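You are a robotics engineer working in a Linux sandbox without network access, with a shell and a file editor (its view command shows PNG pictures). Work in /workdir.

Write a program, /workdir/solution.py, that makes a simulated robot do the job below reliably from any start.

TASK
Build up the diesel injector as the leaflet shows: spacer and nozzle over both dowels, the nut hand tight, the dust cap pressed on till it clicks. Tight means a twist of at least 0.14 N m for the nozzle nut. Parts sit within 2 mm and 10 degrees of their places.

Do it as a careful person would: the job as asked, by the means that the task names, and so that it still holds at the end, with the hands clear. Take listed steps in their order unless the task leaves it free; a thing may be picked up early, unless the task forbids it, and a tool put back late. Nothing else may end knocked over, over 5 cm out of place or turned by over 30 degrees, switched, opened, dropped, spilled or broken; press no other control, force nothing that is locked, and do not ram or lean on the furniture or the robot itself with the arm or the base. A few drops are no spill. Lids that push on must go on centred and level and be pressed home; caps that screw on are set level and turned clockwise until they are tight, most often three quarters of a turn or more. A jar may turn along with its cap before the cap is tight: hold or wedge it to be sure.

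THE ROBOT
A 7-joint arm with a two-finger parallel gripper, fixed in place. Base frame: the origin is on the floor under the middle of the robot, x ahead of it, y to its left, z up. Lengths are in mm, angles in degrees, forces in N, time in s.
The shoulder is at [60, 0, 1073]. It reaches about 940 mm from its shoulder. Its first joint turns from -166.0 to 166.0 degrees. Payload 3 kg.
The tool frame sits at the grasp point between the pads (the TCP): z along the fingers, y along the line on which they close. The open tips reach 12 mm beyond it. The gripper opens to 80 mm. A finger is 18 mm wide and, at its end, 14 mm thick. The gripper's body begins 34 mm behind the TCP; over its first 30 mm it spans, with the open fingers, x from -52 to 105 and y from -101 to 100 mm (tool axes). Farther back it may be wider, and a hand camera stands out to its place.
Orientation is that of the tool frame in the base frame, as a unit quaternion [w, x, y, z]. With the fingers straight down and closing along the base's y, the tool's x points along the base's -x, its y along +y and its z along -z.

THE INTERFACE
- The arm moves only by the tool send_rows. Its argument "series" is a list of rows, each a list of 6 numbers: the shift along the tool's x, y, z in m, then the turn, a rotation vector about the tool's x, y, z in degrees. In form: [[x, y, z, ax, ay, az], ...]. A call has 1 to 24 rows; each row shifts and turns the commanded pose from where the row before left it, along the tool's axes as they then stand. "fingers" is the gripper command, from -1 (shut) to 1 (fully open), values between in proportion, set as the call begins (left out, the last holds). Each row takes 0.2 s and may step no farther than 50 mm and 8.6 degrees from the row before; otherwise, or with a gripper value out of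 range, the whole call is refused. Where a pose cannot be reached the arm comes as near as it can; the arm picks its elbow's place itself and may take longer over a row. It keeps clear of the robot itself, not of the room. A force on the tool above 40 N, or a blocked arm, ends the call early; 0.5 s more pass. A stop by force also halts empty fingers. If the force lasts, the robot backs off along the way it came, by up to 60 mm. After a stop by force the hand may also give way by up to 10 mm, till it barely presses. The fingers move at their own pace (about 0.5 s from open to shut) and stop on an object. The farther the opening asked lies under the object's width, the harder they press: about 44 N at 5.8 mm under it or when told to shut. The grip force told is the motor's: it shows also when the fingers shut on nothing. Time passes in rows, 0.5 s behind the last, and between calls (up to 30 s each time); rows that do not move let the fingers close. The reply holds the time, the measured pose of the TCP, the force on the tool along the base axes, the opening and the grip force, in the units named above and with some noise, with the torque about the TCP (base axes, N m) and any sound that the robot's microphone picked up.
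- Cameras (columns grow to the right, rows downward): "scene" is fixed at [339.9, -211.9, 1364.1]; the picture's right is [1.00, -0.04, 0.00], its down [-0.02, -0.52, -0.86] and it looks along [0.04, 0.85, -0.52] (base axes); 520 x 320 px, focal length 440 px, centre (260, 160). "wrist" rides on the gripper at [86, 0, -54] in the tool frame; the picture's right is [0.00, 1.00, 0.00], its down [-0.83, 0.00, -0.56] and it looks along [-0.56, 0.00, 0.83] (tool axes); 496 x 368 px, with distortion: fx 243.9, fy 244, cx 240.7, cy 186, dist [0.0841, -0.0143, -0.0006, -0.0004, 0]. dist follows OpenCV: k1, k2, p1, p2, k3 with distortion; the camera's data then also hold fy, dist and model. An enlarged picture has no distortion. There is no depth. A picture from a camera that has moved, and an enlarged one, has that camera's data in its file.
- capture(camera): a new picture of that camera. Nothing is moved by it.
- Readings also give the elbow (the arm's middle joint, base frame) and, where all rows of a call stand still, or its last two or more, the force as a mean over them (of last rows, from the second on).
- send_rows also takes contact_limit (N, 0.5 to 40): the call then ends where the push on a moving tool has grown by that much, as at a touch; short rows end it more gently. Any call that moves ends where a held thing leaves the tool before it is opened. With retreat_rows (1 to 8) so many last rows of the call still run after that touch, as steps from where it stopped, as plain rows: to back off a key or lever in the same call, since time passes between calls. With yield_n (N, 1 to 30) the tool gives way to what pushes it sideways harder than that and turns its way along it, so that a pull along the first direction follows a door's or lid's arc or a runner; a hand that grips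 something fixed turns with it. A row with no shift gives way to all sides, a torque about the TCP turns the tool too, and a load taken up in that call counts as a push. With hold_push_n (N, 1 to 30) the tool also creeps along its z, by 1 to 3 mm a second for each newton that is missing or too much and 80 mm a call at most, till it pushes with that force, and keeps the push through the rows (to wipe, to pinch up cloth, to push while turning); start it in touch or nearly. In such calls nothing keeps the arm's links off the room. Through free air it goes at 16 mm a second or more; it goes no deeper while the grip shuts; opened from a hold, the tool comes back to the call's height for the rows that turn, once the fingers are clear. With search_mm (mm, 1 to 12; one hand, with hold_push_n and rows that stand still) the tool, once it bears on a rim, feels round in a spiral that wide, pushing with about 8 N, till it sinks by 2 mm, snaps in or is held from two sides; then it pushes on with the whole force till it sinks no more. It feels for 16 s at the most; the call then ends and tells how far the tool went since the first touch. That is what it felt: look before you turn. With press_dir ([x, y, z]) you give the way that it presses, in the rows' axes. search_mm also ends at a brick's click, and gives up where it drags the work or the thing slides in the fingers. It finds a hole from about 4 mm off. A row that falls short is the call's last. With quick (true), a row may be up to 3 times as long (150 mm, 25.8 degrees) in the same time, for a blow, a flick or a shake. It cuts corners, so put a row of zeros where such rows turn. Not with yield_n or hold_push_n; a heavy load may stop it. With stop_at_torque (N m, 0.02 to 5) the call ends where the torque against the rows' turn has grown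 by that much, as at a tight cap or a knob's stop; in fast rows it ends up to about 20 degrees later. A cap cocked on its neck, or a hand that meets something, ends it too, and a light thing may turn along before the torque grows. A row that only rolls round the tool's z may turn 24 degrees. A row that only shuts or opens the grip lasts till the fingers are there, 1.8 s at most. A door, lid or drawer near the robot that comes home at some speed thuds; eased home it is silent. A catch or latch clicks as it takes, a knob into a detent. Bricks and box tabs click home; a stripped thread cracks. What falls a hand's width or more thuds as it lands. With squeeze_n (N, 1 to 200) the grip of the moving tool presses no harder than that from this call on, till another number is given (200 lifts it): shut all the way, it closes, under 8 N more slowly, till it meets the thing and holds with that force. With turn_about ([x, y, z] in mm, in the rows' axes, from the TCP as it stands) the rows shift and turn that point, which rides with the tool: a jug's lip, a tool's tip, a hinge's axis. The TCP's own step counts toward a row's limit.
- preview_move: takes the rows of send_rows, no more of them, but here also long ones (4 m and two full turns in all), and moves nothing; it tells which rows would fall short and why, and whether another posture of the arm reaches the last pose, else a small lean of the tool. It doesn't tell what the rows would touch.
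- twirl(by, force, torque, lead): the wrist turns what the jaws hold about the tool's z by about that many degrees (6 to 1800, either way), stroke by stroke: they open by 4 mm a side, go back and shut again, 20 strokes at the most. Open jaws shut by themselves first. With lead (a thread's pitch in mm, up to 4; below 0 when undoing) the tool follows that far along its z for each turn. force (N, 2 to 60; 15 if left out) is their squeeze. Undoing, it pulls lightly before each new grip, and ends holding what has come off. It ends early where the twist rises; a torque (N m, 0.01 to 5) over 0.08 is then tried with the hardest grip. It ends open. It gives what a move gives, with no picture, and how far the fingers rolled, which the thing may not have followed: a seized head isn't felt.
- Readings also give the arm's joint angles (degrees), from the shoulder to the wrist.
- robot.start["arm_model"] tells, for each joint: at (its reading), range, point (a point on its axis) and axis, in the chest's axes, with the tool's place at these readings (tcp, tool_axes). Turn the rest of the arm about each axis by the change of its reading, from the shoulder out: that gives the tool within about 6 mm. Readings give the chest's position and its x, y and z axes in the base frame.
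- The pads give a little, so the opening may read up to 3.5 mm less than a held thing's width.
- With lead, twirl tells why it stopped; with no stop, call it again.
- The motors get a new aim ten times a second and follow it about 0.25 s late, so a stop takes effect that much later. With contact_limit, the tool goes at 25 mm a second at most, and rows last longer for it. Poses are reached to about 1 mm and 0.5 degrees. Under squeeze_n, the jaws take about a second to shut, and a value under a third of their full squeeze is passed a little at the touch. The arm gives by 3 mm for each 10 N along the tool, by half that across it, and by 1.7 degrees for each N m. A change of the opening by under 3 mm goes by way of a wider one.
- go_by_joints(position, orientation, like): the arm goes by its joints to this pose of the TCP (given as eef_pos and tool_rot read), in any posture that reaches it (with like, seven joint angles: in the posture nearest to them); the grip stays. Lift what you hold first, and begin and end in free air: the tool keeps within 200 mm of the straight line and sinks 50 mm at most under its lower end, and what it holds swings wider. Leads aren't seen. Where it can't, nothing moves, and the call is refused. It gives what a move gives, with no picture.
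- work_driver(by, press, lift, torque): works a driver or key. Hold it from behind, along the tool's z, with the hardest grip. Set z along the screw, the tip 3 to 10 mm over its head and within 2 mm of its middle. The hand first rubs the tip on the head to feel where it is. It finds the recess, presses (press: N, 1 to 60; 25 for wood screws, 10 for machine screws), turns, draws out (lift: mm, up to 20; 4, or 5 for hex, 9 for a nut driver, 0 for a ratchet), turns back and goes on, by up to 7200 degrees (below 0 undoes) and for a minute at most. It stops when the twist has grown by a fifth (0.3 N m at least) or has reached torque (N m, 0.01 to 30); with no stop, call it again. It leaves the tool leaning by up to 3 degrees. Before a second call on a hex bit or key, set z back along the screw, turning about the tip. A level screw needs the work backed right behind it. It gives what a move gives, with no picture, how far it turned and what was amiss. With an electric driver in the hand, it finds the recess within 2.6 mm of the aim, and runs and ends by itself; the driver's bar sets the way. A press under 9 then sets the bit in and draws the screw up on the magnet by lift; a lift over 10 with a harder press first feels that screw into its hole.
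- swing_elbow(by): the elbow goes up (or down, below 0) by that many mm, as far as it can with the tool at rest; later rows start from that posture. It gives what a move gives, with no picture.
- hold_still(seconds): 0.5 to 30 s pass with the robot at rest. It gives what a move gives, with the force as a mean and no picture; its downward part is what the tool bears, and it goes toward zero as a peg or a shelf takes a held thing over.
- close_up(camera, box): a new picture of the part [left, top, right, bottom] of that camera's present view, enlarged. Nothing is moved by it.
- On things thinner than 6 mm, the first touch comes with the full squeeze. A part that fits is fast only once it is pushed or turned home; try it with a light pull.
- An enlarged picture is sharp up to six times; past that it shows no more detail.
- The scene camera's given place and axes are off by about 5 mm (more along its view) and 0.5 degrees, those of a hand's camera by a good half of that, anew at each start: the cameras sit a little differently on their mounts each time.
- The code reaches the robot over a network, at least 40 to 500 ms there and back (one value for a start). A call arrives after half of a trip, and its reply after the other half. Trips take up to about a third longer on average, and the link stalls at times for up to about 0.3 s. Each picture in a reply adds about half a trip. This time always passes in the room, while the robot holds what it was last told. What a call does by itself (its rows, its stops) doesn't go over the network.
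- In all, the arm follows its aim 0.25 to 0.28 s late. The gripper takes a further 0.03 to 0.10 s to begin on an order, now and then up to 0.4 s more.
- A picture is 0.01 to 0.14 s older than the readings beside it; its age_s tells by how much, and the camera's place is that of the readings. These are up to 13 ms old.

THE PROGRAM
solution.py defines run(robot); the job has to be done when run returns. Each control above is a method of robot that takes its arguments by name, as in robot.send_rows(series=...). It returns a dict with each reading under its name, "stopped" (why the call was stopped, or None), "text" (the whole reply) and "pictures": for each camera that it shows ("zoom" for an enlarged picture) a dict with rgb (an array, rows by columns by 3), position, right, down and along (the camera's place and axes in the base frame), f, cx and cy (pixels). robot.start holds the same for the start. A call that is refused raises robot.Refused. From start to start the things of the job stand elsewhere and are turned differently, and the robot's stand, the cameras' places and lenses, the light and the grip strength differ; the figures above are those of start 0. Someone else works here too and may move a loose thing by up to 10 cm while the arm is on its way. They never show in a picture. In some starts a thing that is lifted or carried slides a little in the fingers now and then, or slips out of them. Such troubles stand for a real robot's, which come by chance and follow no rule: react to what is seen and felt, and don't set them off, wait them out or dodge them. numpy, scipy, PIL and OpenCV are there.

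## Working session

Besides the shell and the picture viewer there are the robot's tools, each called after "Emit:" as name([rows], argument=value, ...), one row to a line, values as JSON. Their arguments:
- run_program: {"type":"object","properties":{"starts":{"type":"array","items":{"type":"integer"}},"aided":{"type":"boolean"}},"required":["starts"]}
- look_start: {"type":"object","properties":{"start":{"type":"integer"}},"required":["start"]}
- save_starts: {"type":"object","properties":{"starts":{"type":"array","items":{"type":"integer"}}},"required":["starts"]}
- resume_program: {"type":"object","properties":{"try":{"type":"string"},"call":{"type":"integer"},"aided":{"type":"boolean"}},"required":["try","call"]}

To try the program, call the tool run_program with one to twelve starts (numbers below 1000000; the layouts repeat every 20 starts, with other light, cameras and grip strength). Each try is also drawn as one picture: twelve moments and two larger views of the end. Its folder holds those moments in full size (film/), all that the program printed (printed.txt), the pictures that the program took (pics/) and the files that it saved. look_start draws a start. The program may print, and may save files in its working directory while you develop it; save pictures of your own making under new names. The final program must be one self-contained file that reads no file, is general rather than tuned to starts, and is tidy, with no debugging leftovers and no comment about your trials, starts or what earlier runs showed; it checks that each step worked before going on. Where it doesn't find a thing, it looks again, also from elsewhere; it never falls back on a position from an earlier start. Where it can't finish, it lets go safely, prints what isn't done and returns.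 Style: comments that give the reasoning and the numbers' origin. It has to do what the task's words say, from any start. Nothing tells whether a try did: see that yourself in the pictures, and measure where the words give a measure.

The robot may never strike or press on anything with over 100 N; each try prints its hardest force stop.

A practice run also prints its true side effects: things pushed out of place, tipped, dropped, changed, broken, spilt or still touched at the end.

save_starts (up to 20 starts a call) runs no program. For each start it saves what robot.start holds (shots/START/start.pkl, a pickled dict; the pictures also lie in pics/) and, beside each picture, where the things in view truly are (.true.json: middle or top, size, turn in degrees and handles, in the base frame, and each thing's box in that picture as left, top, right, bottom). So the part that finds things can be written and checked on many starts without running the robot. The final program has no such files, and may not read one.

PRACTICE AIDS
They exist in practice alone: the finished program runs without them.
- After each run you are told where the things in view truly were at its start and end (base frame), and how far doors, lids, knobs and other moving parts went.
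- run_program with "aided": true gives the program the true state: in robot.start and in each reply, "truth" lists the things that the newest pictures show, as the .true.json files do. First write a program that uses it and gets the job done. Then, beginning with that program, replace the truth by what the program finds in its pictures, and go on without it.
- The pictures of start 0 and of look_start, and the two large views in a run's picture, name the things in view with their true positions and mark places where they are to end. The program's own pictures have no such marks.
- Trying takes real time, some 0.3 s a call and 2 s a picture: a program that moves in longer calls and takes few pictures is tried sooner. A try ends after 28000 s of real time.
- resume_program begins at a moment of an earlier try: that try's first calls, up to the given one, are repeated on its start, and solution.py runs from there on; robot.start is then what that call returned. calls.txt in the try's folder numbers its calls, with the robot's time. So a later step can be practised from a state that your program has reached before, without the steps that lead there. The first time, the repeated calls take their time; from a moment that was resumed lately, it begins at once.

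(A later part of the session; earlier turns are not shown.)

View /workdir/dev/m.png

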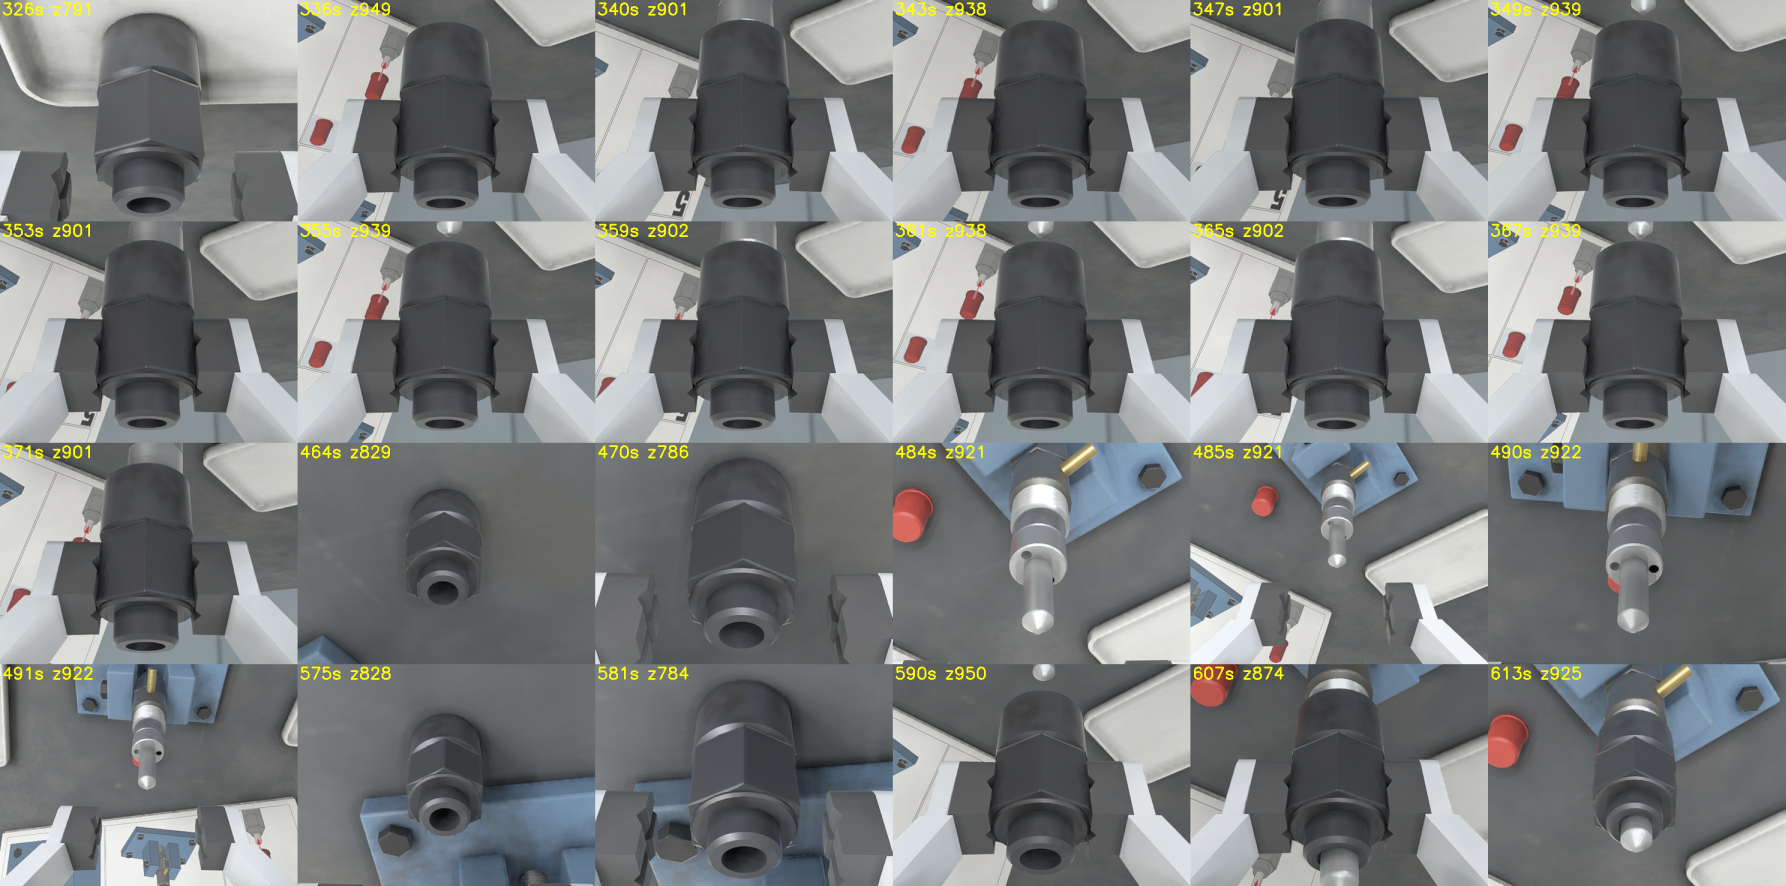

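```bash
cd /workdir && cmp solution.py runs/036_start140/solution.py && cmp solution.py runs/035_start112/solution.py && echo "identical to the tested file"; grep -n -E "open\(|log\(|truth|pickle|print\(" solution.py; head -18 solution.py; tail -22 solution.py
```

```text
identical to the tested file
735:        miss = length(np.log(np.maximum(sorted(sides)[::-1], 1) / PLATE[:2]))
1613:        print(f"Stopped: {reason}. Not done: {names}.")
"""Builds up a diesel injector: spacer and nozzle over the dowels, nut tight, dust cap pressed on.

The injector body is measured first, from several sides, which also calibrates the hand camera.
Then each part in turn is found by laying the edges of its model on enlarged pictures, taken,
measured between the fingers, lowered onto the injector and checked there with the hand off it.
The nut is turned till the twist rises, and the cap pressed till it clicks. Whenever a check fails,
as when a part has been moved or has slipped, the bench is looked over again; a part that lies on
its side is stood up first.
"""
from collections import namedtuple
from itertools import combinations, product

import cv2
import numpy as np
from scipy.spatial import KDTree
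from scipy.spatial.distance import cdist
from scipy.spatial.transform import Rotation

            self.bench.built = max(self.bench.built, part.home + part.shape.height)
            self.todo.remove(part)

    def withdraw(self):
        """Puts down what the fingers still hold and takes the hand clear of everything."""
        arm = self.arm
        if arm.holding:     # no free place could be reached, so it goes straight down till it rests
            arm.shift((self.bench.height + FINGERTIP - arm.aim[2, 3]) * UP, step=5, contact_limit=3)
            self.let_go(self.todo[0])
        arm.shift(max(0, self.bench.height + 280 - arm.aim[2, 3]) * UP)


def run(robot):
    arm, job = Arm(robot), None
    try:
        job = Job(arm, find_body(arm))
        job.do()
    except (Stuck, robot.Refused) as reason:
        names = ", ".join(part.name for part in (job.todo if job else PARTS))
        print(f"Stopped: {reason}. Not done: {names}.")
    if job:
        job.withdraw()
```

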